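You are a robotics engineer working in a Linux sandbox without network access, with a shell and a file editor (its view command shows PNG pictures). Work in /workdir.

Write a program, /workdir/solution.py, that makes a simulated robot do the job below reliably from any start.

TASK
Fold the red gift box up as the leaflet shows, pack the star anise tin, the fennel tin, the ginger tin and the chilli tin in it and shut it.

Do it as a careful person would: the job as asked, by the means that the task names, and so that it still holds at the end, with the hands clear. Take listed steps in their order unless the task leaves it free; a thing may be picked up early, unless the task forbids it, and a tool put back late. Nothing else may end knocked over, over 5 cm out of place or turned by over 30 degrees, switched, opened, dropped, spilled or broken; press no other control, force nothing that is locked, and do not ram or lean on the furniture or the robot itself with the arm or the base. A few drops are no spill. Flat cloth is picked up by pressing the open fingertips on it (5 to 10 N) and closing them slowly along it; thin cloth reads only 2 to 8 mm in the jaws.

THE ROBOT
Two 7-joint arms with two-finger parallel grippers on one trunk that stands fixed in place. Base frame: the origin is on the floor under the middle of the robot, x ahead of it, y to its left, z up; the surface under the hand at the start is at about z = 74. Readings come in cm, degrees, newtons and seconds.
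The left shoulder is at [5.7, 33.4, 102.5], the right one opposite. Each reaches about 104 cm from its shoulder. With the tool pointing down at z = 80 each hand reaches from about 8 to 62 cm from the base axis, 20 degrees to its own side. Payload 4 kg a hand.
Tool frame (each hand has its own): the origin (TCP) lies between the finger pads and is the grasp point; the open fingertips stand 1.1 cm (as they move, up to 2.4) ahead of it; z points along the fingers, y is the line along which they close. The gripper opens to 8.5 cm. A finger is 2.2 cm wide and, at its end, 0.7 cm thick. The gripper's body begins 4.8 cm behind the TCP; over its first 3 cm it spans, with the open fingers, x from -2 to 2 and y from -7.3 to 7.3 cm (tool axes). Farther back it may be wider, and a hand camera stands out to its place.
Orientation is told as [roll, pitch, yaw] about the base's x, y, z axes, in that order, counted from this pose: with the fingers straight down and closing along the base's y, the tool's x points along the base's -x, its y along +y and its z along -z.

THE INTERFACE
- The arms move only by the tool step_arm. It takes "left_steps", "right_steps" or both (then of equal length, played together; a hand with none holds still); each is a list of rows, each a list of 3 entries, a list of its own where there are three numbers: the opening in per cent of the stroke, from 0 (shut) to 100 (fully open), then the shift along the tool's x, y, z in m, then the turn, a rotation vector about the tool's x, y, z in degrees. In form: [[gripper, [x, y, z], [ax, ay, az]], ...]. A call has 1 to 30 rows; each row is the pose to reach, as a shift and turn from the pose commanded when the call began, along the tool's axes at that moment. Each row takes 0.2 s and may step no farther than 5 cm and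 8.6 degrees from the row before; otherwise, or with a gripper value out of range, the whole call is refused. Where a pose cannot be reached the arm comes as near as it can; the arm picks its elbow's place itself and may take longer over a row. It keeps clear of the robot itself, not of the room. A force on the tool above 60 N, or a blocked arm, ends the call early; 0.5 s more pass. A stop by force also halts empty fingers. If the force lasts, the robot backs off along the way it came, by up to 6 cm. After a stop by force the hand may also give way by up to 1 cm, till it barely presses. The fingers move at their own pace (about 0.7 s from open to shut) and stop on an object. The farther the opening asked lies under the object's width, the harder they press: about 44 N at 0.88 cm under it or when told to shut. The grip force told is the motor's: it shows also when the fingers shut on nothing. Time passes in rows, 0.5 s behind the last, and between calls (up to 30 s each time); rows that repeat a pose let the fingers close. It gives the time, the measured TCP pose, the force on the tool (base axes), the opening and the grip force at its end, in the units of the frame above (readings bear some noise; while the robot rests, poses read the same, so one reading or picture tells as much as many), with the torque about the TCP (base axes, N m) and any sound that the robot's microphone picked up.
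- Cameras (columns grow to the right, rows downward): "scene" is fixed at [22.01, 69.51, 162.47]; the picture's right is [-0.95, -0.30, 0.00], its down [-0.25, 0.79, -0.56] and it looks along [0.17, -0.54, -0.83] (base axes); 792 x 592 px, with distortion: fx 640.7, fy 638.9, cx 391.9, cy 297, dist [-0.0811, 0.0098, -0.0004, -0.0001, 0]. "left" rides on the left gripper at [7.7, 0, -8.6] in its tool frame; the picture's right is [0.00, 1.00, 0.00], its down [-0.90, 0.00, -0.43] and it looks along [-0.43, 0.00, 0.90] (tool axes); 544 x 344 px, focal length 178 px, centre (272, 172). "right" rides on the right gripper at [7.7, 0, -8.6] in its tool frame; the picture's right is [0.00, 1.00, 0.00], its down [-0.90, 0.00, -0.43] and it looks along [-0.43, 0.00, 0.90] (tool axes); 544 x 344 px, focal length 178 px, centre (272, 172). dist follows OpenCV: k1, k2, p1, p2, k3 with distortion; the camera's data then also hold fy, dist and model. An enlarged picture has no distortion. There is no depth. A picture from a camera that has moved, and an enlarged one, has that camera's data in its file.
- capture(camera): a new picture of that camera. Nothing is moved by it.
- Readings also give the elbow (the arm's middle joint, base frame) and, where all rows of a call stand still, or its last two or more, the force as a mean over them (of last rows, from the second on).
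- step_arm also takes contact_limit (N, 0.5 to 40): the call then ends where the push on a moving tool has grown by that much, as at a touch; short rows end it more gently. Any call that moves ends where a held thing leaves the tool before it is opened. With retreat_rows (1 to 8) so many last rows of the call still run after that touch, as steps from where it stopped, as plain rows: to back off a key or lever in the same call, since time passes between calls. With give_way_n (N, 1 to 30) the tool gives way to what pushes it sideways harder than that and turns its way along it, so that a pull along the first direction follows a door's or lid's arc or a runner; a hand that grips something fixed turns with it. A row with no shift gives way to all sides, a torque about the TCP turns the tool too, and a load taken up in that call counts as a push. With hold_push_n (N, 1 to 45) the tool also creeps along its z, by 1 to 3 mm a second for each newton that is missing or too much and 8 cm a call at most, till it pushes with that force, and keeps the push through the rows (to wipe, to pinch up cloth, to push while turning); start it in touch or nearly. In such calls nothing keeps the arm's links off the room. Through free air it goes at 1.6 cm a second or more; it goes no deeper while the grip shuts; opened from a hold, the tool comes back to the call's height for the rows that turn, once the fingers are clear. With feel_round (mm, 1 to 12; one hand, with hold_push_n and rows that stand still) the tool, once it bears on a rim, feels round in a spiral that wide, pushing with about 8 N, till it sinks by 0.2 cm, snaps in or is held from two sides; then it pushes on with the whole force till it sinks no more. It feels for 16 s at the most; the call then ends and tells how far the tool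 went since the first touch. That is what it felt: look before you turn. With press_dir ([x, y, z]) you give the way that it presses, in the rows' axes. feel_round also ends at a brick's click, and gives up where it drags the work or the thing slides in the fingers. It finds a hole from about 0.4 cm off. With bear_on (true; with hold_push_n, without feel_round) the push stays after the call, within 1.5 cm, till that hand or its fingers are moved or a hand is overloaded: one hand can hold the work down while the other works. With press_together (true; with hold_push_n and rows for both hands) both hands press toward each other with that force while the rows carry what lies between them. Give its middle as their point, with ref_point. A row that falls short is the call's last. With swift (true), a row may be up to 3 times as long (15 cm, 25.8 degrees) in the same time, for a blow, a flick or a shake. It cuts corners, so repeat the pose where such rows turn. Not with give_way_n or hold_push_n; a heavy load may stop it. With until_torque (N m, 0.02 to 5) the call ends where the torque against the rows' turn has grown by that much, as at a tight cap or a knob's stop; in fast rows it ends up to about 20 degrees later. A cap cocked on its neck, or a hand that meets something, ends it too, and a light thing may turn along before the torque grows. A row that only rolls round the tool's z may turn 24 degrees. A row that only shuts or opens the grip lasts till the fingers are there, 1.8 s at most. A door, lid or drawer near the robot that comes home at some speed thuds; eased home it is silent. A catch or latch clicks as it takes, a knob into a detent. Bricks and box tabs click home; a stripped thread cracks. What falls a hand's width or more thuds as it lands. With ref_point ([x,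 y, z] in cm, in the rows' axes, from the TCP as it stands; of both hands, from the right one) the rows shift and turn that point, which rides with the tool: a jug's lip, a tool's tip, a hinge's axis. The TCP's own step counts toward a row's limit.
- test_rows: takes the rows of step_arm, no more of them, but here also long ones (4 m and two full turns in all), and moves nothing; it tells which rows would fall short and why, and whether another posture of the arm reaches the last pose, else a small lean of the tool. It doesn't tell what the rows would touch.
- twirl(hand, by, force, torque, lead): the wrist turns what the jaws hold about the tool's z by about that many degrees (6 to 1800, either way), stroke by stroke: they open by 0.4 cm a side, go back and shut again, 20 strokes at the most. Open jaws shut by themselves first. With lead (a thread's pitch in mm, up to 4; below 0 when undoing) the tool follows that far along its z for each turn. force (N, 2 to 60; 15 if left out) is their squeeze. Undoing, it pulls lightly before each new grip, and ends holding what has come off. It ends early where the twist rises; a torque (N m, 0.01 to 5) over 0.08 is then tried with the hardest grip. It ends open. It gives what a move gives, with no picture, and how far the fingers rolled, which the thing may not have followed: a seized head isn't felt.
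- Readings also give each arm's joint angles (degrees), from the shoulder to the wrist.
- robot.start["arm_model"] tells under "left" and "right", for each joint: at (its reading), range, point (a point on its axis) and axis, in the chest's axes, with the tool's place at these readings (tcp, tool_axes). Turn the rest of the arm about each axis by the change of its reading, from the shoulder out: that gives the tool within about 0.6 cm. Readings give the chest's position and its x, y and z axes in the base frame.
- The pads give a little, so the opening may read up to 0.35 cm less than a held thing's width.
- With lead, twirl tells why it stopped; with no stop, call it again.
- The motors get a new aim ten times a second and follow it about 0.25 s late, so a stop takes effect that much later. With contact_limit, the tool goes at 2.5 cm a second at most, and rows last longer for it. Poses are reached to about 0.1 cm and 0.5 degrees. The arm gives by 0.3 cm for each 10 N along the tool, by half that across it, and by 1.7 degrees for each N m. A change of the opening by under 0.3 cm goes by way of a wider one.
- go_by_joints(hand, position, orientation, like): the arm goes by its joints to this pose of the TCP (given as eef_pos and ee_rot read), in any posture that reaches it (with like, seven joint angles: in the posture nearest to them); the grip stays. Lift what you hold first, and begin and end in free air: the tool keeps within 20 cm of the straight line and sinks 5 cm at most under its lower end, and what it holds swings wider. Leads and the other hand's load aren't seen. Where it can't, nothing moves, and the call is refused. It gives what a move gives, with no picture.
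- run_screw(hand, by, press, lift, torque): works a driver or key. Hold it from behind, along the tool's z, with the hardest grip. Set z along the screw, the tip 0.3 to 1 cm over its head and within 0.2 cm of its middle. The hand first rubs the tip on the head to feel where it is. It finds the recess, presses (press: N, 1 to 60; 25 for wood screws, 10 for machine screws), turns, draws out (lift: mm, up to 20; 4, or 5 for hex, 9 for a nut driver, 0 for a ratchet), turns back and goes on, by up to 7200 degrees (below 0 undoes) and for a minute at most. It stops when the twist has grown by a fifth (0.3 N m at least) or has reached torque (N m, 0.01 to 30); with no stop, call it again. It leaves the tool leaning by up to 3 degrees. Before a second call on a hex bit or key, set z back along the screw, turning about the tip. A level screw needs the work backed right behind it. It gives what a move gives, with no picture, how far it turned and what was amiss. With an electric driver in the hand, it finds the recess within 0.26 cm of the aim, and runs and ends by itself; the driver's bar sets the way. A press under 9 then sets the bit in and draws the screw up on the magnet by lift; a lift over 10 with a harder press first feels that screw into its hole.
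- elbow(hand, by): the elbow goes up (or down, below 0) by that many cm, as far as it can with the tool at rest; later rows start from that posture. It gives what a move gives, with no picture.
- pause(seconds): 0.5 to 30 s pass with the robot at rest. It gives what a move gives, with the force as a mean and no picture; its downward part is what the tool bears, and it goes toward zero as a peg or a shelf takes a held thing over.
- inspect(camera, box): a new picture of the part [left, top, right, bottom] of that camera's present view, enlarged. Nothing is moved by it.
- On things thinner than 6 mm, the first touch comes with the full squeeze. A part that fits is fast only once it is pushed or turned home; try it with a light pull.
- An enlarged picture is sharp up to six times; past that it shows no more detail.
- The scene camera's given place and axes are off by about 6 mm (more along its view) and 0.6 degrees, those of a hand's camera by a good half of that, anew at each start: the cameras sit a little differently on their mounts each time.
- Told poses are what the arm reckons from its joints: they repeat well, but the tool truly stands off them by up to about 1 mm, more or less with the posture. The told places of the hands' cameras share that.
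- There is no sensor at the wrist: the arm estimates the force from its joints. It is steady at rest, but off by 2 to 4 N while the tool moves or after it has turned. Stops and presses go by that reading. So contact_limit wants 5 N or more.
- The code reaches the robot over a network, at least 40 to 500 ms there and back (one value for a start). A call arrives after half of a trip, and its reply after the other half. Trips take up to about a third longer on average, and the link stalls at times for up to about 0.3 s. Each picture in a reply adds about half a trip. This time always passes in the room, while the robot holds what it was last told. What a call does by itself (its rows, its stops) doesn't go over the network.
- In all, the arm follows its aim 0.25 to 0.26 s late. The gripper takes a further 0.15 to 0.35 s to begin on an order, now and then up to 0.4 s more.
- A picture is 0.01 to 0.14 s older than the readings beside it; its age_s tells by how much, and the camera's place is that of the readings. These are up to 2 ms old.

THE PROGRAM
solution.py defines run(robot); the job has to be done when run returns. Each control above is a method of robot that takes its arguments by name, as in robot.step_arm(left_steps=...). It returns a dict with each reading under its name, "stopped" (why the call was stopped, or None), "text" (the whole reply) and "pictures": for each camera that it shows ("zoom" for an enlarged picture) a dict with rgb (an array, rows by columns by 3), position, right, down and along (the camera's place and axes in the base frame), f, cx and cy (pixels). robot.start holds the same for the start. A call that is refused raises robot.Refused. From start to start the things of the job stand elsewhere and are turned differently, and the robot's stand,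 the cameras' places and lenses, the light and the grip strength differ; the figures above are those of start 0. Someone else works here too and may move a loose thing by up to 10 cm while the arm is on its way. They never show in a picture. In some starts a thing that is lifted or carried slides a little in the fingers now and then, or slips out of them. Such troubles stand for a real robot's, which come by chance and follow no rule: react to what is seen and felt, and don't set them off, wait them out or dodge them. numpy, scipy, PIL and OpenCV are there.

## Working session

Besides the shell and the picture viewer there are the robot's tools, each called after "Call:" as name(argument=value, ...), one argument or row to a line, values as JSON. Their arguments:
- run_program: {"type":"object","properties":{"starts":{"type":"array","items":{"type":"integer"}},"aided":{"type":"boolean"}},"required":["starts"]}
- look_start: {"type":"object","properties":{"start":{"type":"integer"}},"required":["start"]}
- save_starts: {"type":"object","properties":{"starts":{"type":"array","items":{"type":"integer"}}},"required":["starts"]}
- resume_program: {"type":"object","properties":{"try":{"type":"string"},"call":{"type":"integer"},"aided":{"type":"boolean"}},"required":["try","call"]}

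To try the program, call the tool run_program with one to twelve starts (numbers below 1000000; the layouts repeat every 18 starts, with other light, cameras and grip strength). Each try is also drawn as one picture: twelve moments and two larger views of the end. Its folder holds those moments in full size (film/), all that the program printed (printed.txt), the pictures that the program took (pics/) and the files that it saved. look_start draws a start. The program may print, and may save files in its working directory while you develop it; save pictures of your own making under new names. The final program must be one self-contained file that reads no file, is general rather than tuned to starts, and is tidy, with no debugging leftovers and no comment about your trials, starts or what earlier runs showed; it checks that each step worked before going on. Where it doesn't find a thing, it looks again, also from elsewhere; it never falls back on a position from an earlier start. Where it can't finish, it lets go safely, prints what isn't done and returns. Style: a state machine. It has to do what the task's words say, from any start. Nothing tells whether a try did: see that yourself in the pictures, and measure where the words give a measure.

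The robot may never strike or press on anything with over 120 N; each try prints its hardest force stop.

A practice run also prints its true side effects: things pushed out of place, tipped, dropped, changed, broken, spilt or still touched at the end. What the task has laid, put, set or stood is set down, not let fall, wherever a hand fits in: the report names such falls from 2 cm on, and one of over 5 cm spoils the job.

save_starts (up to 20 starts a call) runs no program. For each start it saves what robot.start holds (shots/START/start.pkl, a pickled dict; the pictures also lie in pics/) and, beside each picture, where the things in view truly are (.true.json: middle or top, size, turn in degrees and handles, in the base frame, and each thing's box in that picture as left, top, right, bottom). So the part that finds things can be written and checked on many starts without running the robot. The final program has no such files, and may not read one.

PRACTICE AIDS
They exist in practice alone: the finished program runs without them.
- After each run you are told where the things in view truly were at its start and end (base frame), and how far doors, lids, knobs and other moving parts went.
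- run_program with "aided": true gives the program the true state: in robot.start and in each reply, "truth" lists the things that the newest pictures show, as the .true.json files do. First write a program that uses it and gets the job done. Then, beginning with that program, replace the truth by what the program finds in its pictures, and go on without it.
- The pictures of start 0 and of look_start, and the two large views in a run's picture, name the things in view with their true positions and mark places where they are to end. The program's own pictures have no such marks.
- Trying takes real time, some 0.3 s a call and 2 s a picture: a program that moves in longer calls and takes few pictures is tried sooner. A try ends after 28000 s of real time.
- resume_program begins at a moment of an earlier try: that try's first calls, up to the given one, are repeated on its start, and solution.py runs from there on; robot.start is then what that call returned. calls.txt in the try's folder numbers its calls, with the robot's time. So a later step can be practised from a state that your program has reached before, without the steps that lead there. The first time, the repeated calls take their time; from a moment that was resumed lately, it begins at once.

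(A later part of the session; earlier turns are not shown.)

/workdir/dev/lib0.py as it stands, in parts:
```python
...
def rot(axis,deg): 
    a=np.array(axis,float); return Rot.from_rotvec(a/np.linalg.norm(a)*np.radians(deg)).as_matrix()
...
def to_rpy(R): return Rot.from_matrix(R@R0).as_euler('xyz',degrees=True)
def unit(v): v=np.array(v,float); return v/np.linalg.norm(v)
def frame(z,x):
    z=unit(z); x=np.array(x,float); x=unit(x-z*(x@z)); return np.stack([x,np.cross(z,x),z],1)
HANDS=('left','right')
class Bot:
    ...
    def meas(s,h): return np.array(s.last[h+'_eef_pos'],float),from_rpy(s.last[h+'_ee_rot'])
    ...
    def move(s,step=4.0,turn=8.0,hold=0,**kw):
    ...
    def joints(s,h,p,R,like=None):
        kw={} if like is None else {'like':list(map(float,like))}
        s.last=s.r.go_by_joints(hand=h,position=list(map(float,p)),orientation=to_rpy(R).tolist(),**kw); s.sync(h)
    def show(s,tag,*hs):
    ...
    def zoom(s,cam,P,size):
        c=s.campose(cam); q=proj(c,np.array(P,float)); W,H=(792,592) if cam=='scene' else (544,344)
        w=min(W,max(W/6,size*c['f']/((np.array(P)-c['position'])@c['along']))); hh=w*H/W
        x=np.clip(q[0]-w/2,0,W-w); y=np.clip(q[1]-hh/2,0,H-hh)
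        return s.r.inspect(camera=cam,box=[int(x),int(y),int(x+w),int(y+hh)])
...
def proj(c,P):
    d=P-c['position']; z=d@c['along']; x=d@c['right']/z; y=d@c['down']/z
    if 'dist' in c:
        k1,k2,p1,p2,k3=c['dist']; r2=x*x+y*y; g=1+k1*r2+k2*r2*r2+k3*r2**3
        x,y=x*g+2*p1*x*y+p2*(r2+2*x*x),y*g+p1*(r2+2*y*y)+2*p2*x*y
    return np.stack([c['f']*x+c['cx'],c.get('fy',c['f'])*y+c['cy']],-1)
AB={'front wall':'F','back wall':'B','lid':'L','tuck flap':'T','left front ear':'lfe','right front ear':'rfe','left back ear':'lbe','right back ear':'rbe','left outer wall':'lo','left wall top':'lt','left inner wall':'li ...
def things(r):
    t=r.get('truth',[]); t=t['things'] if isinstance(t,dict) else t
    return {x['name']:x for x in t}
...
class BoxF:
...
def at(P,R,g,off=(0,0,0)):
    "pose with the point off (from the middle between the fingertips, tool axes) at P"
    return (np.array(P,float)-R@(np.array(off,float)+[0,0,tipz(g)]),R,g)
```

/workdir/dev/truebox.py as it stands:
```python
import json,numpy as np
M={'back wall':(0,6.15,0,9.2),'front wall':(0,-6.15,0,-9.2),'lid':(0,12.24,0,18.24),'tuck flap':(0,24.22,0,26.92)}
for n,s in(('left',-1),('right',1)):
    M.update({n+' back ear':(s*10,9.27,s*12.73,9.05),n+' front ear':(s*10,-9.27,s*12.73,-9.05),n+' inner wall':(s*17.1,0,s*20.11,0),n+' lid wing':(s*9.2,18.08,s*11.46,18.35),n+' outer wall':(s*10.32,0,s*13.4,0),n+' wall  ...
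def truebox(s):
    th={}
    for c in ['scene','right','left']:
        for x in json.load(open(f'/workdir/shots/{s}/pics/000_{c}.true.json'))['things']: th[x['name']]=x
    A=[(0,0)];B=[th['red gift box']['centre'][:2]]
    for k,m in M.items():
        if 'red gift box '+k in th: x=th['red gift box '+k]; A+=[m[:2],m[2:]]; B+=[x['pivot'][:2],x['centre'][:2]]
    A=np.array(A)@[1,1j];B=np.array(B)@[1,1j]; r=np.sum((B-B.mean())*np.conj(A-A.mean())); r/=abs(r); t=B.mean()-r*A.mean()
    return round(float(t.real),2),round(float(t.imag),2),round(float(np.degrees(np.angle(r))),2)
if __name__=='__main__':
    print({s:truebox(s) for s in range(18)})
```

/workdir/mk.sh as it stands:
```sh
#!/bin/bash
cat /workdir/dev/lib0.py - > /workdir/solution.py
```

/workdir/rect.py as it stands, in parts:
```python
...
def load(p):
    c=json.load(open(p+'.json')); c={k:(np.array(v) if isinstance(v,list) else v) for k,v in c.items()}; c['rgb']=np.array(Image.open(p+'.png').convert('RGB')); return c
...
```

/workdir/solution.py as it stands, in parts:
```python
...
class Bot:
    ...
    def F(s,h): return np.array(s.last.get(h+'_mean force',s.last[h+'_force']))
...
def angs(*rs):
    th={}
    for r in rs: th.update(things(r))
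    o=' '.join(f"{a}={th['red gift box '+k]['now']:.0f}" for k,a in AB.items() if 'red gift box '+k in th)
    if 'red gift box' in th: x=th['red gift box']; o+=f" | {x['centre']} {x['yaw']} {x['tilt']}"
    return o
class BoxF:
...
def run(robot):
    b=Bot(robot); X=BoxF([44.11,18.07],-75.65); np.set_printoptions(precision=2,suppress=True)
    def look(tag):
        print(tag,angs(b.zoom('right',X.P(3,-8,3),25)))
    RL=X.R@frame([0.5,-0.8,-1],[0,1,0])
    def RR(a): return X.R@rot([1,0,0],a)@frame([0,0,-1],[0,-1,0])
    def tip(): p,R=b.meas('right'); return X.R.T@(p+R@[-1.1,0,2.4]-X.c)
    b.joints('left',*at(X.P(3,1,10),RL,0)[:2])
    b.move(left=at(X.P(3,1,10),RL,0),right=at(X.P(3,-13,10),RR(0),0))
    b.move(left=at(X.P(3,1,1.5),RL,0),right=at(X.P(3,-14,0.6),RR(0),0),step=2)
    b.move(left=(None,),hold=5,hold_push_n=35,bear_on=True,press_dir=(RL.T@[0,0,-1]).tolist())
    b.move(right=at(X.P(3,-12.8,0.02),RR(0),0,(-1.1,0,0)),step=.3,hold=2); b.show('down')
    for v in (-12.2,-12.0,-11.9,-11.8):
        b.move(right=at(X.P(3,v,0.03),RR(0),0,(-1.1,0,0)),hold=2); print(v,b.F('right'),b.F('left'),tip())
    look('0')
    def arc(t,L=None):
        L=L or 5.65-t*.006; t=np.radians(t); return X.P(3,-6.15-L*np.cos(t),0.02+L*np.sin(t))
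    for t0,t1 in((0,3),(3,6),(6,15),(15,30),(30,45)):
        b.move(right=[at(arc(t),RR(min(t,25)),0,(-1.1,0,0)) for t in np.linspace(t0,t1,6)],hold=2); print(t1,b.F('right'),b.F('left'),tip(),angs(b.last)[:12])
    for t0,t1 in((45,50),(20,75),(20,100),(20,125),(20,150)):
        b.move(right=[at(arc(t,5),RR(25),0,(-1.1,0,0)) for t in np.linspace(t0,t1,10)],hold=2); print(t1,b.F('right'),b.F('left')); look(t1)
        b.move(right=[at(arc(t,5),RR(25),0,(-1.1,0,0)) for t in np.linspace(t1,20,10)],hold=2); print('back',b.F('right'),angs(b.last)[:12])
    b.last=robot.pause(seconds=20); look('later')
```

Call:
run_program(
  starts=[15],
  aided=true,
)

```text
start 15: the program ran to its end; ended at 90 s after 32 calls; force stops 0; side effects: gift box is still touched; picture: runs/008_start15/film.png
truly, at the start (base frame, cm): red gift box middle [44.1, 18.1, 74.1], turned -76.0 degrees; star anise tin middle [44.7, -22.9, 76.0], turned -9.0 degrees; red gift box inside top [44.5, 18.2, 74.3], turned -76.0 degrees; fennel tin middle [37.4, -25.7, 76.0], turned 16.0 degrees; ginger tin middle [47.5, -30.2, 76.0], turned 41.0 degrees; chilli tin middle [40.2, -33.0, 76.0], turned 66.0 degrees; red gift box right outer wall middle [47.4, 5.1, 74.1], turned to 0.0 degrees (shut 90.0, open 0.0); red gift box right wall top middle [48.3, 1.8, 74.1], turned to 0.0 degrees (shut 90.0, open 0.0); red gift box right front ear middle [38.5, 3.5, 74.1], turned to -0.0 degrees (shut 90.0, open 0.0); red gift box right inner wall middle [49.1, -1.4, 74.1], turned to 0.0 degrees (shut 90.0, open 0.0); red gift box right back ear middle [56.0, 8.0, 74.1], turned to 0.0 degrees (shut 90.0, open 0.0); spice tray middle [42.4, -28.0, 74.6], turned 21.0 degrees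; red gift box front wall middle [35.2, 15.8, 74.1], turned to 0.0 degrees (shut 90.0, open 0.0); red gift box back wall middle [53.0, 20.4, 74.1], turned to -0.0 degrees (shut 90.0, open 0.0); red gift box right lid wing middle [64.7, 11.5, 74.1], turned to 0.0 degrees (shut 90.0, open 0.0); red t-shirt middle [73.8, -38.2, 78.8], its own corners (two of the hem, then the upper outer ends) [[83.2, -37.4, 74.7], [72.8, -40.1, 74.6], [81.9, -25.3, 75.6], [80.7, -44.2, 74.5]], the middle of its top edge [62.8, -35.0, 74.9], 12% lying open
truly, at the end (base frame, cm): red gift box middle [44.4, 18.0, 74.1], turned -76.0 degrees; star anise tin middle [44.7, -22.9, 76.0], turned -9.0 degrees; red gift box inside top [44.8, 18.1, 74.3], turned -76.0 degrees; fennel tin middle [37.4, -25.7, 76.0], turned 16.0 degrees; ginger tin middle [47.5, -30.2, 76.0], turned 41.0 degrees; chilli tin middle [40.2, -33.0, 76.0], turned 66.0 degrees; red gift box front wall middle [35.5, 15.7, 74.2], turned to 0.1 degrees (shut 90.0, open 0.0); red gift box back wall middle [53.3, 20.3, 74.2], turned to 0.0 degrees (shut 90.0, open 0.0); red gift box right front ear middle [38.8, 3.4, 74.2], turned to 0.0 degrees (shut 90.0, open 0.0); red gift box right outer wall middle [47.7, 5.0, 74.2], turned to 0.4 degrees (shut 90.0, open 0.0); red gift box right back ear middle [56.3, 7.9, 74.2], turned to 0.0 degrees (shut 90.0, open 0.0); red gift box right wall top middle [48.6, 1.8, 74.2], turned to -0.0 degrees (shut 90.0, open 0.0); red gift box left outer wall middle [41.0, 31.0, 74.2], turned to 0.0 degrees (shut 90.0, open 0.0); red gift box lid middle [62.1, 22.6, 74.2], turned to -0.1 degrees (shut 90.0, open 0.0); red gift box left front ear middle [32.4, 28.1, 74.2], turned to -0.0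 degrees (shut 90.0, open 0.0); red gift box left back ear middle [50.0, 32.6, 74.2], turned to 0.0 degrees (shut 90.0, open 0.0)
truly, parts that move: red gift box right outer wall turns from 90 (shut) to 0 (open) degrees: 0 at the start, 0 to 0.4 on the way, 0.4 at the end; red gift box right wall top turns from 90 (shut) to 0 (open) degrees: 0 at the start, 0 to 0 on the way, -0 at the end; red gift box right front ear turns from 90 (shut) to 0 (open) degrees: -0 at the start, -0 to -0 on the way, 0 at the end; red gift box right inner wall turns from 90 (shut) to 0 (open) degrees: 0 at the start, 0 to 0 on the way, 0 at the end; red gift box right back ear turns from 90 (shut) to 0 (open) degrees: 0 at the start, 0 to 0 on the way, 0 at the end; red gift box front wall turns from 90 (shut) to 0 (open) degrees: 0 at the start, 0 to 10.3 on the way, 0.1 at the end; red gift box back wall turns from 90 (shut) to 0 (open) degrees: -0 at the start, -0 to -0 on the way, 0 at the end; red gift box right lid wing turns from 90 (shut) to 0 (open) degrees: 0 at the start, 0 to 0 on the way, 0 at the end
down t 17.6 l: p[46.94, 16.64, 76.59] r[32.2, -31.7, 175.9] F[-5.3, 2.2, 35.2] w0.0 e[0.0, 0.0, 0.0] r: p[31.39, 11.74, 76.43] r[0.0, -0.2, 14.2] F[0.8, 1.3, 1.2] w0.0 e[0.0, 0.02, 0.01]
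-12.2 [0.26 1.87 1.71] [-5.28  2.24 35.21] [  3.05 -12.23   0.09]
-12.0 [-1.67  0.52  1.87] [-5.09  2.25 35.12] [  2.95 -12.24   0.02]
-11.9 [-3.13 -0.41  2.1 ] [-5.02  2.26 35.07] [  2.95 -12.23   0.02]
-11.8 [-4.73 -2.09  2.97] [-4.91  2.25 34.94] [  2.95 -12.22   0.02]
0 F=0 B=0 L=-0 lfe=0 rfe=0 lbe=0 rbe=0 lo=0 ro=0 rt=-0 | [44.1, 18.1, 74.1] -76.0 0
3 [-5.01 -2.33  1.13] [-4.7   2.02 34.77] [  2.95 -12.2    0.16] F=1 B=0 L=-0
6 [-5.38 -1.9  -1.59] [-4.86  1.99 34.69] [  2.95 -12.17   0.42] F=4 B=0 L=-0
15 [-8.59 -0.81 -2.92] [-3.12  1.65 34.35] [  2.93 -11.91   1.32] F=10 B=0 L=-
NOTE ["right hand out of reach, approached as far as the arm can: row 2 (row 2: the arm would meet the robot's body; short by 0.2 cm and 3.0 degrees)"]
30 [-8.4 -0.6 -2.6] [-3.1  1.5 34.3] [  2.94 -11.9    1.32] F=10 B=0 L=-
45 [-0.22  0.49 -0.58] [-2.62  1.48 33.87] [  2.96 -10.5    2.41] F=0 B=0 L=-0
50 [-0.83 -0.38 -0.68] [-2.59  1.28 33.88]
50 F=0 B=0 L=-0 lfe=-0 rfe=0 lbe=0 rbe=0 lo=0 ro=0 rt=-0 | [44.4, 18.0, 74.1] -76.0 0
back [2.1  0.7  2.36] F=0 B=0 L=-0
75 [-2.03  1.95  0.25] [-2.53  1.29 33.82]
75 F=0 B=0 L=-0 lfe=-0 rfe=0 lbe=0 rbe=0 lo=0 ro=0 rt=-0 | [44.4, 18.0, 74.1] -76.0 0
back [2.21 2.18 1.31] F=0 B=0 L=-0
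100 [-1.08  3.38  0.15] [-2.44  0.88 33.57]
100 F=0 B=0 L=-0 lfe=-0 rfe=0 lbe=0 rbe=0 lo=0 ro=0 rt=-0 | [44.4, 18.0, 74.1] -76.0 0
NOTE ["right hand out of reach, approached as far as the arm can: row 9 (row 9: the arm would meet the robot's body; short by 0.8 cm and 0.0 degrees)"]
back [2.4 0.2 0.4] F=0 B=0 L=-0
125 [-0.29  0.3   0.35] [-2.31  0.87 33.77]
125 F=0 B=0 L=-0 lfe=-0 rfe=0 lbe=0 rbe=0 lo=0 ro=0 rt=-0 | [44.4, 18.0, 74.1] -76.0 0
back [1.07 1.71 1.22] F=0 B=0 L=-0
150 [1.1  1.32 1.56] [-2.66  1.   33.62]
150 F=0 B=0 L=-0 lfe=-0 rfe=0 lbe=0 rbe=0 lo=0 ro=0 rt=-0 | [44.4, 18.0, 74.1] -76.0 0
back [ 0.28  1.26 -0.53] F=0 B=0 L=-0
later F=0 B=0 L=-0 lfe=-0 rfe=0 lbe=0 rbe=0 lo=0 ro=0 rt=-0 | [44.4, 18.0, 74.1] -76.0 0
```

```bash
cd /workdir; sed -n 9,15p runs/008_start15/calls.txt | tr '\n' ';'; python3 - <<'E'
s=open('solution.py').read()
s=s.replace("RR(min(t,25))","RR(min(t,6))").replace("RR(25)","RR(6)").replace("(30,45))","(30,45),(45,55))").replace("((45,50),(20,75)","((55,55),(20,75)").replace("print('back',b.F('right'),","print('back',b.F('right'),b.F('left'),").replace("b.F('left')); look(t1)","b.F('left'),angs(b.last)[:12])")
open('solution.py','w').write(s)
E
```

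```text
9 22.9 s step_arm;10 23.1 s inspect;11 25.5 s step_arm;12 27.9 s step_arm;13 31.5 s step_arm;14 32.6 s step_arm;15 34.9 s step_arm;
```

Call:
run_program(
  starts=[15],
  aided=true,
)

```text
start 15: the program ran to its end; ended at 88 s after 28 calls; force stops 0; side effects: gift box is still touched; picture: runs/009_start15/film.png
truly, at the start (base frame, cm): red gift box middle [44.1, 18.1, 74.1], turned -76.0 degrees; star anise tin middle [44.7, -22.9, 76.0], turned -9.0 degrees; red gift box inside top [44.5, 18.2, 74.3], turned -76.0 degrees; fennel tin middle [37.4, -25.7, 76.0], turned 16.0 degrees; ginger tin middle [47.5, -30.2, 76.0], turned 41.0 degrees; chilli tin middle [40.2, -33.0, 76.0], turned 66.0 degrees; red gift box right outer wall middle [47.4, 5.1, 74.1], turned to 0.0 degrees (shut 90.0, open 0.0); red gift box right wall top middle [48.3, 1.8, 74.1], turned to 0.0 degrees (shut 90.0, open 0.0); red gift box right front ear middle [38.5, 3.5, 74.1], turned to -0.0 degrees (shut 90.0, open 0.0); red gift box right inner wall middle [49.1, -1.4, 74.1], turned to 0.0 degrees (shut 90.0, open 0.0); red gift box right back ear middle [56.0, 8.0, 74.1], turned to 0.0 degrees (shut 90.0, open 0.0); spice tray middle [42.4, -28.0, 74.6], turned 21.0 degrees; red gift box front wall middle [35.2, 15.8, 74.1], turned to 0.0 degrees (shut 90.0, open 0.0); red gift box back wall middle [53.0, 20.4, 74.1], turned to -0.0 degrees (shut 90.0, open 0.0); red gift box right lid wing middle [64.7, 11.5, 74.1], turned to 0.0 degrees (shut 90.0, open 0.0); red t-shirt middle [73.8, -38.2, 78.8], its own corners (two of the hem, then the upper outer ends) [[83.2, -37.4, 74.7], [72.8, -40.1, 74.6], [81.9, -25.3, 75.6], [80.7, -44.2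, 74.5]], the middle of its top edge [62.8, -35.0, 74.9], 12% lying open
truly, at the end (base frame, cm): red gift box middle [44.2, 18.0, 74.1], turned -76.0 degrees; star anise tin middle [44.7, -22.9, 76.0], turned -9.0 degrees; red gift box inside top [44.6, 18.1, 74.3], turned -76.0 degrees; fennel tin middle [37.4, -25.7, 76.0], turned 16.0 degrees; ginger tin middle [47.5, -30.2, 76.0], turned 41.0 degrees; chilli tin middle [40.2, -33.0, 76.0], turned 66.0 degrees; red gift box front wall middle [35.3, 15.7, 74.2], turned to 0.0 degrees (shut 90.0, open 0.0); red gift box back wall middle [53.2, 20.3, 74.1], turned to 0.0 degrees (shut 90.0, open 0.0); red gift box right front ear middle [38.6, 3.4, 74.2], turned to 0.0 degrees (shut 90.0, open 0.0); red gift box right outer wall middle [47.6, 5.0, 74.2], turned to 0.0 degrees (shut 90.0, open 0.0); red gift box right back ear middle [56.2, 7.9, 74.2], turned to 0.0 degrees (shut 90.0, open 0.0); red gift box right wall top middle [48.4, 1.7, 74.2], turned to -0.0 degrees (shut 90.0, open 0.0); red gift box left outer wall middle [40.9, 31.0, 74.1], turned to 0.0 degrees (shut 90.0, open 0.0); red gift box lid middle [61.9, 22.5, 74.2], turned to -0.0 degrees (shut 90.0, open 0.0); red gift box left front ear middle [32.3, 28.1, 74.2], turned to 0.0 degrees (shut 90.0, open 0.0); red gift box left back ear middle [49.9, 32.6, 74.2], turned to 0.0 degrees (shut 90.0, open 0.0)
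truly, parts that move: red gift box right outer wall turns from 90 (shut) to 0 (open) degrees: 0 at the start, 0 to 0 on the way, 0 at the end; red gift box right wall top turns from 90 (shut) to 0 (open) degrees: 0 at the start, 0 to 0 on the way, -0 at the end; red gift box right front ear turns from 90 (shut) to 0 (open) degrees: -0 at the start, -0 to -0 on the way, 0 at the end; red gift box right inner wall turns from 90 (shut) to 0 (open) degrees: 0 at the start, 0 to 0 on the way, 0 at the end; red gift box right back ear turns from 90 (shut) to 0 (open) degrees: 0 at the start, 0 to 0 on the way, 0 at the end; red gift box front wall turns from 90 (shut) to 0 (open) degrees: 0 at the start, 0 to 9.8 on the way, 0 at the end; red gift box back wall turns from 90 (shut) to 0 (open) degrees: -0 at the start, -0 to -0 on the way, 0 at the end; red gift box right lid wing turns from 90 (shut) to 0 (open) degrees: 0 at the start, 0 to 0 on the way, 0 at the end
down t 16.0 l: p[46.91, 16.6, 76.6] r[32.4, -31.8, 175.9] F[-5.1, 2.1, 35.4] w0.0 e[0.0, 0.0, 0.0] r: p[31.38, 11.67, 76.43] r[-0.1, 0.0, 14.4] F[0.7, 2.0, 1.2] w0.0 e[-0.01, -0.05, 0.01]
-12.2 [0.56 1.67 0.9 ] [-4.99  2.1  35.48] [  2.99 -12.24   0.08]
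-12.0 [-2.23  1.84  1.88] [-4.96  2.09 35.36] [  3.   -12.24   0.01]
-11.9 [-4.34 -1.29  2.75] [-4.74  2.19 35.25] [  3.   -12.23   0.  ]
-11.8 [-5.98 -1.44  3.53] [-4.63  2.16 35.15] [  3.   -12.23   0.  ]
0 F=0 B=0 L=-0 lfe=0 rfe=0 lbe=0 rbe=0 lo=0 ro=0 rt=-0 | [44.1, 18.1, 74.1] -76.0 0
3 [-4.94 -1.6  -0.2 ] [-4.44  2.16 35.1 ] [  2.97 -12.2    0.16] F=2 B=0 L=-0
6 [-5.32 -1.71 -1.44] [-4.35  2.19 35.04] [  2.99 -12.18   0.41] F=4 B=0 L=-0
15 [-7.48 -0.19 -3.14] [-4.34  2.14 34.97] [  2.95 -12.06   1.24] F=10 B=0 L=-
30 [ 1.58  2.43 -2.97] [-4.04  2.05 35.01] [  2.98 -10.92   2.7 ] F=0 B=0 L=-0
45 [-0.65  1.63  0.04] [-4.13  1.86 35.02] [ 3.   -9.97  3.81] F=0 B=0 L=-0
55 [-1.06  1.72 -1.11] [-4.12  1.87 34.86] [ 2.95 -9.25  4.36] F=0 B=0 L=-0
55 [-1.19  0.5  -0.93] [-4.08  1.77 34.9 ] F=0 B=0 L=-0
back [ 1.84 -1.1   1.42] [-3.98  1.78 34.77] F=0 B=0 L=-0
75 [-0.66 -0.11  0.06] [-4.01  1.79 34.76] F=0 B=0 L=-0
back [0.24 1.6  1.95] [-4.    1.51 34.84] F=0 B=0 L=-0
100 [-0.06  0.3   0.38] [-3.87  1.53 34.66] F=0 B=0 L=-0
back [1.78 1.93 1.36] [-3.79  1.38 34.58] F=0 B=0 L=-0
125 [-0.01  1.42  0.09] [-3.98  1.4  34.59] F=0 B=0 L=-0
back [ 0.34  2.01 -0.05] [-4.    1.41 34.72] F=0 B=0 L=-0
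150 [0.1  2.55 1.27] [-4.22  1.6  34.34] F=0 B=0 L=-0
back [ 0.7   1.96 -0.56] [-4.31  1.67 34.36] F=0 B=0 L=-0
later F=0 B=0 L=-0 lfe=0 rfe=0 lbe=0 rbe=0 lo=0 ro=0 rt=-0 | [44.2, 18.0, 74.1] -76.0 0
```

```bash
cd /workdir; cat >> dev/lib0.py <<'E'
def rodr(a,t):
    K=np.array([[0,-a[2],a[1]],[a[2],0,-a[0]],[-a[1],a[0],0]]); return np.eye(3)+np.sin(t)*K+(1-np.cos(t))*K@K
class Arm:
    def __init__(s,m,chest=(0,0,102.48),axes=np.eye(3)):
        A=np.array(axes).T; s.at=np.array(m['at']); s.rng=np.array(m['range']); s.pt=np.array(m['point'])@A.T+chest; s.ax=np.array([unit(a) for a in m['axis']])@A.T
        s.tcp=A@m['tcp']+chest; s.R=Rot.from_matrix(A@np.array(m['tool_axes']).T).as_matrix()
    def fk(s,q):
        R=np.eye(3); t=np.zeros(3); P=[];A=[]
        for i in range(7):
            P.append(R@s.pt[i]+t); A.append(R@s.ax[i]); Q=rodr(s.ax[i],np.radians(q[i]-s.at[i])); t=t+R@(s.pt[i]-Q@s.pt[i]); R=R@Q
        return R@s.tcp+t,R@s.R,np.array(P),np.array(A)
    def ik(s,p,R,q,n=60,w=np.array([1,1,.15,1,1,1,1])):
        q=np.array(q,float)
        for _ in range(n):
            a,B,P,A=s.fk(q); e=np.r_[(p-a)/30,Rot.from_matrix(R@B.T).as_rotvec()]
            if np.linalg.norm(e)<1e-4: break
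            J=np.vstack([np.cross(A,a-P).T/30,A.T])*w; d=w*(J.T@np.linalg.solve(J@J.T+1e-3*np.eye(6),e)); q+=np.degrees(d)*min(1,.4/np.abs(d).max())
        return (q+180)%360-180
E
python3 - <<'E'
import sys; sys.path.insert(0,'dev')
from lib0 import *
np.set_printoptions(precision=2,suppress=True,linewidth=150)
for s in (0,15,4):
  d=pickle.load(open(f'shots/{s}/start.pkl','rb'))
  for h in HANDS:
    a=Arm(d['arm_model'][h]); p,R,P,A=a.fk(np.zeros(7))
    if s==0: print(h,p,R.T.ravel(),'\n',P.ravel(),'\n',A.ravel())
    p,R,P,A=a.fk([0,30,0,100,0,50,0]); print(p,to_rpy(R))
for s in range(18):
  d=pickle.load(open(f'shots/{s}/start.pkl','rb')); print(s,d['left_joint angles'],d['right_joint angles'])
E
```

```text
left [  6.01  32.87 206.95] [-1.  0. -0. -0. -1.  0. -0.  0.  1.] 
 [  6.    33.    89.64   6.    33.53 102.48   6.    34.18 123.52   6.    33.53 144.56   6.    32.9  165.4    6.    32.88 176.     6.01  32.86 192.74] 
 [ 0.  0. -1.  0.  1.  0. -0.  0.  1.  0.  1.  0. -0. -0.  1.  0.  1. -0. -0.  0.  1.]
[51.12 32.87 87.76] [  -0.    0. -180.]
right [  5.99 -32.86 206.94] [-1.  0. -0. -0. -1. -0. -0. -0.  1.] 
 [  6.   -33.    89.64   6.   -33.54 102.48   6.   -34.18 123.52   6.01 -33.54 144.56   6.01 -32.89 165.4    6.   -32.88 175.99   6.   -32.86 192.74] 
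 [ 0.  0.  1.  0.  1.  0. -0. -0. -1.  0.  1. -0.  0. -0. -1.  0.  1. -0.  0.  0. -1.]
[ 51.13 -32.87  87.77] [  0.     0.   179.99]
[51.12 32.85 87.76] [  0.01   0.   180.  ]
[ 51.11 -32.88  87.76] [  0.    -0.01 179.99]
[51.13 32.86 87.77] [ -0.   0. 180.]
[ 51.12 -32.87  87.77] [   0.01    0.01 -180.  ]
0 [-39.7, 30.7, -72.8, 91.1, 29.8, 80.3, 144.0] [13.8, 22.0, -26.5, 74.9, 9.6, 85.3, 140.7]
1 [13.2, 36.6, -26.6, 70.4, 15.9, 76.6, 141.1] [-40.0, 32.7, -79.8, 84.7, 32.1, 88.9, 141.5]
2 [11.3, 35.4, -29.5, 67.5, 16.8, 81.2, 141.2] [-44.6, 34.7, -84.8, 88.1, 34.5, 88.6, 139.9]
3 [-12.0, 30.7, -47.4, 82.1, 22.7, 77.1, 143.5] [-36.2, 30.9, -75.2, 81.8, 29.8, 89.6, 143.1]
4 [43.5, 22.4, -4.0, 85.4, 1.6, 72.2, 132.3] [9.5, 24.0, 47.1, 83.4, -17.4, 80.3, -141.8]
5 [138.8, -44.7, 82.0, 86.1, 44.7, 98.3, 128.1] [-14.9, 30.2, -50.9, 81.2, 23.4, 79.5, 143.7]
6 [-43.7, 28.9, -73.8, 92.2, 28.1, 80.2, 147.0] [-0.8, 31.9, -39.9, 72.3, 19.8, 82.5, 142.9]
7 [-22.6, 35.4, -45.7, 80.8, 25.4, 74.3, 155.4] [-6.0, 32.0, -45.6, 75.1, 22.5, 81.9, 141.8]
8 [18.8, 35.6, -22.4, 54.2, 12.8, 92.2, 143.2] [-41.3, 34.1, -81.8, 86.6, 33.8, 88.3, 140.0]
9 [3.5, 29.1, -27.5, 78.0, 13.5, 76.2, 148.8] [27.3, 25.8, 50.0, 91.7, -20.5, 72.2, -153.7]
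10 [19.5, 24.5, -21.6, 77.1, 8.9, 80.0, 139.1] [-28.5, 26.7, -54.7, 93.1, 22.6, 72.2, 149.5]
11 [26.2, 20.1, -25.3, 83.1, 8.6, 78.7, 128.1] [30.7, 26.3, 65.7, 86.7, -24.1, 82.5, -144.1]
12 [-2.7, 31.1, -36.5, 81.5, 18.7, 73.4, 144.9] [-31.8, 32.1, -57.7, 90.4, 28.0, 73.0, 149.8]
13 [50.8, 21.5, 7.9, 89.0, -3.1, 69.8, 137.6] [24.2, 20.3, 50.2, 92.3, -16.0, 74.8, -151.3]
14 [-1.5, 28.5, -31.5, 81.9, 15.1, 73.8, 148.8] [-14.7, 32.2, -49.9, 86.4, 25.1, 73.2, 141.8]
15 [19.4, 23.2, -19.1, 80.2, 7.6, 77.9, 141.3] [41.7, 25.9, 71.6, 90.7, -24.8, 81.3, -147.9]
16 [-1.9, 21.9, -43.7, 81.8, 15.1, 82.2, 138.3] [-36.3, 30.5, -58.5, 91.3, 26.8, 73.5, 153.6]
17 [23.0, 28.2, -19.2, 81.8, 9.5, 71.5, 136.9] [18.4, 12.3, 45.4, 88.9, -8.8, 82.5, -152.5]
```

```bash
cd /workdir; cat >> dev/lib0.py <<'E'
def std_arm(h):
    s=1 if h=='left' else -1
    return Arm(dict(at=[0]*7,range=[[-175,175],[-126,126],[-175,175],[2,145],[-175,175],[-117,117],[-175,175]],point=[[6,s*y,z] for y,z in((33,89.64),(33.53,102.48),(34.18,123.52),(33.53,144.56),(32.9,165.4),(32.88,176),(32.86,192.74))],
      axis=[[0,0,-s],[0,1,0],[0,0,s],[0,1,0],[0,0,s],[0,1,0],[0,0,s]],tcp=[6,s*32.86,206.95],tool_axes=np.diag([-1.,-1,1])),chest=(0,0,0))
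ARM={h:std_arm(h) for h in HANDS}
def posture(h,p,R):
    s=1 if h=='left' else -1; w=np.array(p)-31*R[:,2]; az=np.degrees(np.arctan2(w[1]-33*s,w[0]-6))
    yaw=np.degrees(np.arctan2(R[1,0],R[0,0]))
    return ARM[h].ik(np.array(p,float),R,[-s*az,35,0,95,0,50,((az-yaw)*s+180)%360-180])
def goto(b,h,p,R,g=None):
    q=posture(h,p,R); b.joints(h,p,R,np.clip(q,ARM[h].rng[:,0],ARM[h].rng[:,1]))
    if np.abs(q-b.last[h+'_joint angles']).max()>15: print('posture',h,q.round(),b.last[h+'_joint angles'])
np.set_printoptions(precision=2,suppress=True,linewidth=200)
def ang(b,*ks):
    th=things(b.last); inv={v:k for k,v in AB.items()}
    return ' '.join(f"{k}={th['red gift box '+inv[k]]['now']}" for k in ks if 'red gift box '+inv[k] in th)
E
./mk.sh <<'E'
def run(robot):
    b=Bot(robot); X=BoxF([44.11,18.07],-75.65)
    RL=X.R@frame([0.9,0,-1],[-1,0,0])
    RL=X.R@frame([0.9,0,-1],[0,1,0])
    def RR(a): return X.R@rot([0,1,0],a)@frame([0,0,-1],[1,0,0])
    def tip(): p,R=b.meas('right'); return X.R.T@(p+R@[-1.1,0,2.4]-X.c)
    b.move(left=(None,None,0),right=(None,None,0))
    goto(b,'left',*at(X.P(2,8.8,10),RL,0)); goto(b,'right',*at(X.P(17,8.8,10),RR(0),0))
    for name,v,u0,u1 in ((['rbe'],8.8,10,15.6),(['rw'],19.7,9.2,14.3),(['ro','rt','ri'],0,10.3,23.0)):
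        b.move(left=[at(X.P(2,v,4),RL,0),at(X.P(2,v,1.5),RL,0)],right=[at(X.P(u1+1.5,v,8),RR(0),0,(-1.1,0,0)),at(X.P(u1+1,v,0.6),RR(0),0,(-1.1,0,0))],step=2)
        b.move(left=(None,),hold=5,hold_push_n=35,bear_on=True,press_dir=(RL.T@[0,0,-1]).tolist())
        b.move(right=[at(X.P(u1+d,v,-0.08),RR(0),0,(-1.1,0,0)) for d in(.6,-.4)],step=.3,hold=2); print(name,b.F('right'),tip())
        b.zoom('right',X.P(u0+3,v,0),40)
        def arc(t,L=u1-u0-.4): t=np.radians(t); return X.P(u0+L*np.cos(t),v,-0.08+L*np.sin(t))
        for t0,t1 in((0,12),(12,30),(30,45)):
            b.move(right=[at(arc(t),RR(t*.8),0,(-1.1,0,0)) for t in np.linspace(t0,t1,6)],hold=2); print(t1,b.F('right'),tip(),ang(b,*name))
        L=u1-u0-1.2
        for t0,t1 in((45,45),(20,70),(20,95),(20,120),(20,145))[:5 if v else 2]:
            b.move(right=[at(arc(t,L),RR(36 if t<90 else 36-(t-90)*.5),0,(-1.1,0,0)) for t in np.linspace(t0,t1,10)],hold=2); print(t1,b.F('right'),ang(b,*name),end=' ')
            b.move(right=[at(arc(t,L),RR(36),0,(-1.1,0,0)) for t in np.linspace(t1,25,10)]+[at(X.P(u1+.5,v,2),RR(36),0,(-1.1,0,0))],hold=2); print('back',ang(b,*name))
        b.last=robot.pause(seconds=20); print('later',ang(b,*name))
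        b.move(right=at(X.P(u1+1.5,v,8),RR(0),0,(-1.1,0,0)),left=at(X.P(2,v,4),RL,0))
    print(angs(robot.capture(camera='right')))
E
```

```text
(no output)
```

Call:
run_program(
  starts=[15],
  aided=true,
)

```text
start 15: the program ran to its end; ended at 207 s after 55 calls; force stops 0; side effects: none; picture: runs/010_start15/film.png
truly, at the start (base frame, cm): red gift box middle [44.1, 18.1, 74.1], turned -76.0 degrees; star anise tin middle [44.7, -22.9, 76.0], turned -9.0 degrees; red gift box inside top [44.5, 18.2, 74.3], turned -76.0 degrees; fennel tin middle [37.4, -25.7, 76.0], turned 16.0 degrees; ginger tin middle [47.5, -30.2, 76.0], turned 41.0 degrees; chilli tin middle [40.2, -33.0, 76.0], turned 66.0 degrees; red gift box right outer wall middle [47.4, 5.1, 74.1], turned to 0.0 degrees (shut 90.0, open 0.0); red gift box right wall top middle [48.3, 1.8, 74.1], turned to 0.0 degrees (shut 90.0, open 0.0); red gift box right front ear middle [38.5, 3.5, 74.1], turned to -0.0 degrees (shut 90.0, open 0.0); red gift box right inner wall middle [49.1, -1.4, 74.1], turned to 0.0 degrees (shut 90.0, open 0.0); red gift box right back ear middle [56.0, 8.0, 74.1], turned to 0.0 degrees (shut 90.0, open 0.0); spice tray middle [42.4, -28.0, 74.6], turned 21.0 degrees; red gift box front wall middle [35.2, 15.8, 74.1], turned to 0.0 degrees (shut 90.0, open 0.0); red gift box back wall middle [53.0, 20.4, 74.1], turned to -0.0 degrees (shut 90.0, open 0.0); red gift box right lid wing middle [64.7, 11.5, 74.1], turned to 0.0 degrees (shut 90.0, open 0.0); red t-shirt middle [73.8, -38.2, 78.8], its own corners (two of the hem, then the upper outer ends) [[83.2, -37.4, 74.7], [72.8, -40.1, 74.6], [81.9, -25.3, 75.6], [80.7, -44.2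, 74.5]], the middle of its top edge [62.8, -35.0, 74.9], 12% lying open
truly, at the end (base frame, cm): red gift box middle [44.3, 18.0, 74.1], turned -75.0 degrees; star anise tin middle [44.7, -22.9, 76.0], turned -9.0 degrees; red gift box inside top [44.7, 18.1, 74.3], turned -75.0 degrees; fennel tin middle [37.4, -25.7, 76.0], turned 16.0 degrees; ginger tin middle [47.5, -30.2, 76.0], turned 41.0 degrees; chilli tin middle [40.2, -33.0, 76.0], turned 66.0 degrees; red gift box front wall middle [35.4, 15.7, 74.2], turned to 0.0 degrees (shut 90.0, open 0.0); red gift box back wall middle [53.2, 20.4, 74.2], turned to 0.0 degrees (shut 90.0, open 0.0); red gift box right outer wall middle [47.7, 5.1, 74.2], turned to 0.0 degrees (shut 90.0, open 0.0); red gift box right back ear middle [55.7, 10.2, 76.9], turned to 80.4 degrees (shut 90.0, open 0.0); red gift box left outer wall middle [40.9, 31.0, 74.2], turned to 0.0 degrees (shut 90.0, open 0.0); red gift box right front ear middle [38.8, 3.4, 74.2], turned to 0.0 degrees (shut 90.0, open 0.0); red gift box left front ear middle [32.3, 28.0, 74.2], turned to 0.0 degrees (shut 90.0, open 0.0); red gift box left back ear middle [49.9, 32.6, 74.2], turned to 0.1 degrees (shut 90.0, open 0.0); red gift box right wall top middle [48.6, 1.8, 74.2], turned to -0.0 degrees (shut 90.0, open 0.0); red gift box right inner wall middle [49.4, -1.4, 74.2], turned to -0.0 degrees (shut 90.0, open 0.0)
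truly, parts that move: red gift box right outer wall turns from 90 (shut) to 0 (open) degrees: 0 at the start, 0 to 0 on the way, 0 at the end; red gift box right wall top turns from 90 (shut) to 0 (open) degrees: 0 at the start, 0 to 0 on the way, -0 at the end; red gift box right front ear turns from 90 (shut) to 0 (open) degrees: -0 at the start, -0 to -0 on the way, 0 at the end; red gift box right inner wall turns from 90 (shut) to 0 (open) degrees: 0 at the start, 0 to 0 on the way, -0 at the end; red gift box right back ear turns from 90 (shut) to 0 (open) degrees: 0 at the start, 0 to 149.2 on the way, 80.4 at the end; red gift box front wall turns from 90 (shut) to 0 (open) degrees: 0 at the start, 0 to 0 on the way, 0 at the end; red gift box back wall turns from 90 (shut) to 0 (open) degrees: -0 at the start, -0 to -0 on the way, 0 at the end; red gift box right lid wing turns from 90 (shut) to 0 (open) degrees: 0 at the start, 0 to 0.4 on the way, 0.4 at the end
['rbe'] [-0.05 -4.61  3.16] [15.72  8.73 -0.01]
12 [-1.39 -3.23  0.29] [15.66  8.76  0.96] rbe=9.6
30 [-2.71 -8.75  3.06] [15.09  8.81  2.65] rbe=27.3
45 [-2.09 -6.81  7.01] [14.09  8.84  4.11] rbe=44.8
45 [ -5.11 -15.38  15.5 ] rbe=41.5 back rbe=20.4
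70 [-1.39  0.63 -0.24] rbe=70.9 back rbe=36.1
95 [-0.03  0.31  1.06] rbe=96.8 back rbe=49.4
120 [-0.35  2.45  1.63] rbe=123.1 back rbe=64.4
145 [-0.39  2.53  1.94] rbe=149.2 back rbe=80.6
later rbe=80.5
NOTE ['right hand out of reach, approached as far as the arm can: row 6 (row 6: joint 4 at its end (1 is at the shoulder); short by 0.6 cm and 0.0 degrees)']
['rw'] [-0.2   4.43  1.29] [14.41 18.91  7.41]
12 [-0.46  3.68 -0.73] [14.32 19.23  8.31] rw=0.4
30 [-0.99  2.45 -0.44] [13.76 19.2   9.74] rw=0.4
45 [-0.88  2.47  1.02] [13.06 19.18 10.71] rw=0.4
45 [-2.69  0.69  0.57] rw=0.4 back rw=0.4
70 [-0.36  0.79 -1.05] rw=0.4 back rw=0.4
95 [-1.02  2.2  -0.44] rw=0.4 back rw=0.4
120 [-2.    2.94  0.46] rw=0.4 back rw=0.4
NOTE ['right hand out of reach, approached as far as the arm can: row 10 (row 10: joint 4 at its end (1 is at the shoulder); short by 0.9 cm and 6.0 degrees)']
145 [ 0.9  2.1 -0.5] rw=0.4 back rw=0.4
later rw=0.4
['ro', 'rt', 'ri'] [-1.5   1.82  3.06] [23.47 -0.64  6.02]
12 [-1.64  3.91  0.51] [23.45 -0.63  8.55] ro=0.0 rt=-0.0 ri=-0.0
30 [-2.02  3.22  0.39] [22.53 -0.73 12.28] ro=0.0 rt=-0.0 ri=-0.0
45 [-0.96  1.86  0.48] [20.73 -0.72 14.96] ro=0.0 rt=-0.0 ri=-0.0
45 [-1.45  1.05  0.96] ro=0.0 rt=-0.0 ri=-0.0 back ro=0.0 rt=-0.0 ri=-0.0
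70 [0.8  1.82 0.22] ro=0.0 rt=-0.0 back ro=0.0 rt=-0.0 ri=-0.0
later ro=0.0 rt=-0.0 ri=-0.0
F=0 B=0 lfe=0 rfe=0 lbe=0 rbe=80 lo=0 ro=0 rt=-0 ri=-0 | [44.3, 18.0, 74.1] -75.0 0
```

```bash
cd /workdir
cat > /tmp/map.py <<'E'
import sys; sys.path.insert(0,'/workdir')
from rect import *
S=2.6
Y,Xx=np.meshgrid(np.arange(80,-60,-1/S),np.arange(100,0,-1/S))
P=np.stack([Xx,Y,74+0*Y],-1); T=[]
for s in range(18):
    out=np.zeros(Y.shape+(3,),np.uint8)
    for n in ('scene','right','left'):
        c=load(f'shots/{s}/pics/000_{n}'); q=(proj(c,P)-0.5).astype(np.float32)
        im=cv2.remap(c['rgb'],q[...,0],q[...,1],cv2.INTER_LINEAR); H,W=c['rgb'].shape[:2]
        m=(q[...,0]>0)&(q[...,0]<W-1)&(q[...,1]>0)&(q[...,1]<H-1)&((P-c['position'])@c['along']>0)
        if n!='scene': m&=(q[...,1]<200)|((abs(q[...,0]-272)<58)&(q[...,1]<285))
        if n=='left': m&=Y>-5
        out[m]=im[m]
    out=(255*(out/255)**0.7).astype(np.uint8)
    for x in range(0,101,10):
        for y in range(-60,81,10): cv2.circle(out,(int((80-y)*S),int((100-x)*S)),2 if y==0 or x==50 else 1,(0,255,255),-1)
    cv2.putText(out,str(s),(3,18),0,.7,(255,255,0),2); T.append(np.pad(out,((1,1),(1,1),(0,0))))
T+=[T[0]*0]*2
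Image.fromarray(np.vstack([np.hstack(T[i:i+5]) for i in range(0,20,5)])).save('/tmp/a.png')
E
python3 /tmp/map.py
```

```text
(no output)
```

View /tmp/a.png

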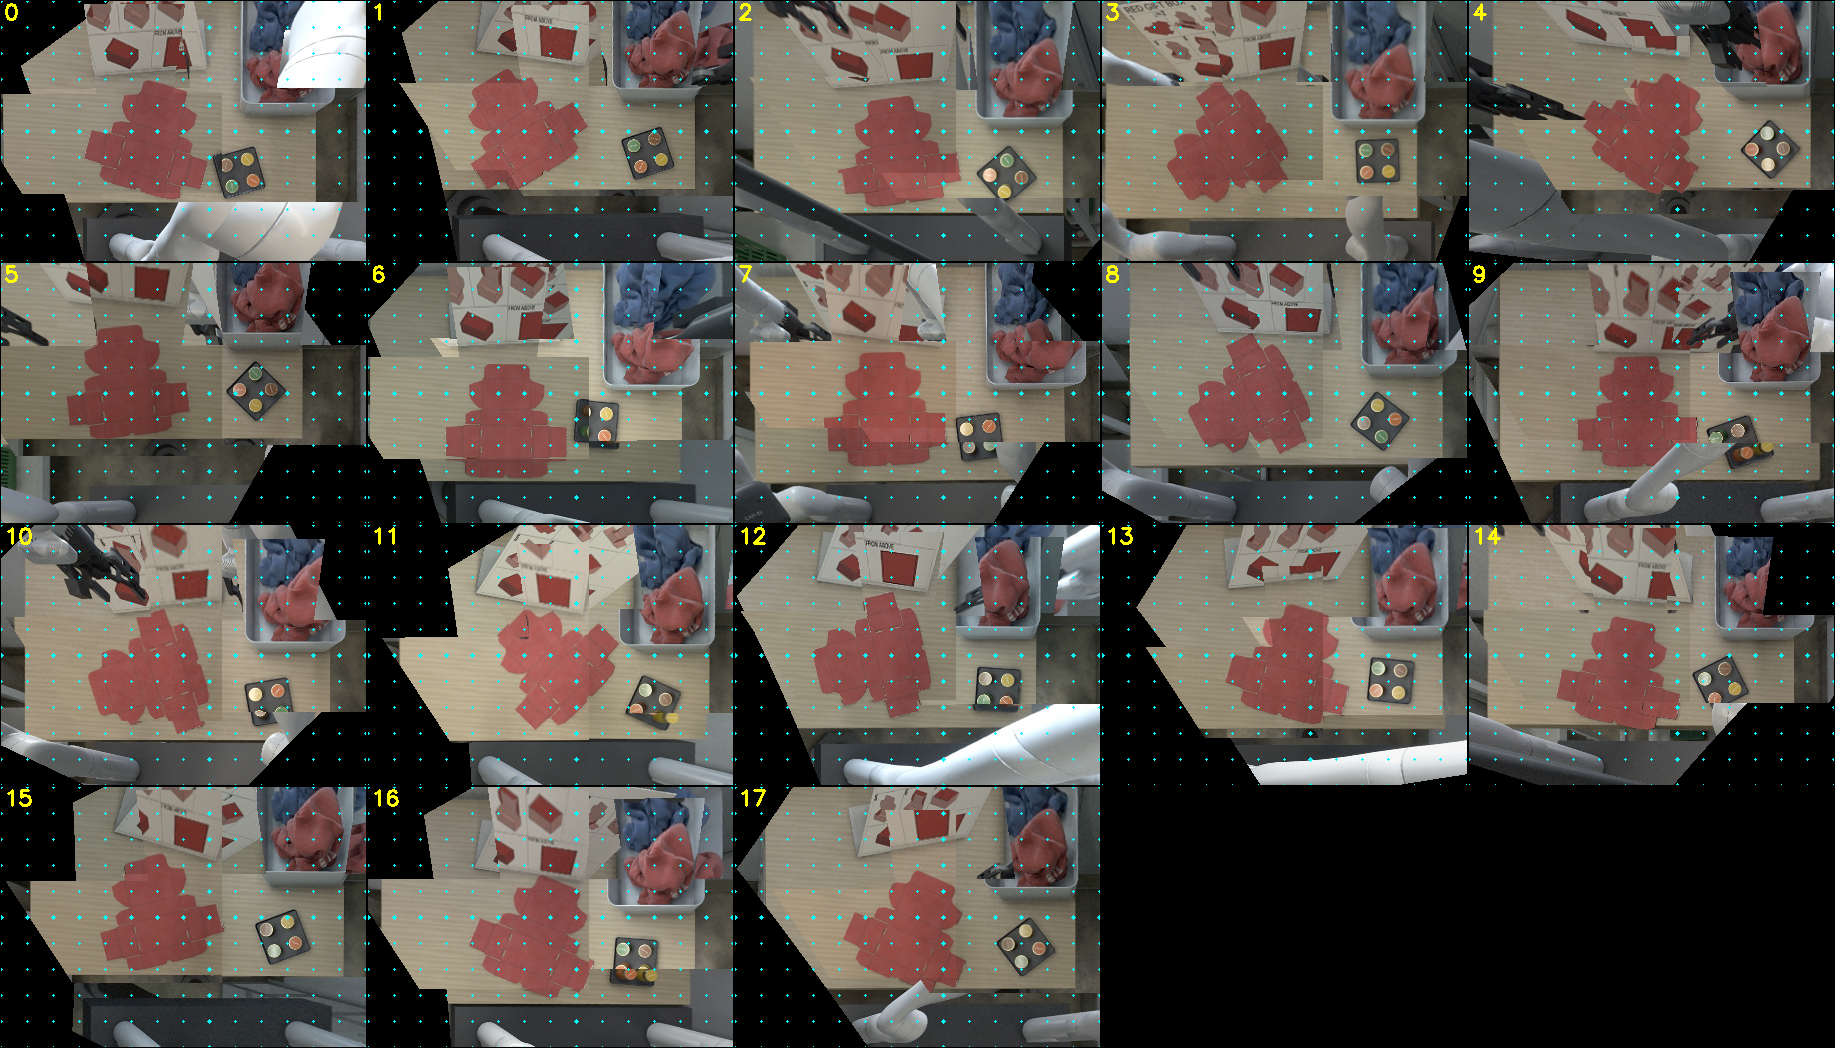

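```bash
cd /workdir; grep -n pause runs/010_start15/calls.txt | head -1; ./mk.sh <<'E'
def run(robot):
    b=Bot(robot); X=BoxF([44.11,18.07],-75.65)
    def RR(a): return X.R@rot([0,1,0],a)@frame([0,0,-1],[1,0,0])
    def tip(): p,R=b.meas('right'); return X.R.T@(p+R@[0,0,2.4]-X.c)
    v=8.8
    def go(*pts,a=0,step=1):
        b.move(right=[at(X.P(u,v,w),RR(a),0) for u,w in pts],hold=3,step=step); print(pts[-1],b.F('right'),tip(),ang(b,'rbe','B'))
    b.zoom('right',X.P(13,v,0),40)
    go((15,4),(8,3.5),(6.5,2.5))
    for w in (1.5,1.0,0.7,0.5,0.35): go((6.0,w))
    go((6,8))
    go((8.5,7),(8.5,4.5),(13,3.5),(14,2.5))
    go((14,8))
    go((8.5,7),(8.5,4.),(13,3.),(14,1.5),(14,.35))
    go((14,8))
    go((18,8),(18,1.5),(14,1.5),a=20)
    for u in (13,12,11.5,11,10.5,10,10.5,11,12): go((u,1.5),a=20)
E
```

```text
21:21 79.8 s pause
```

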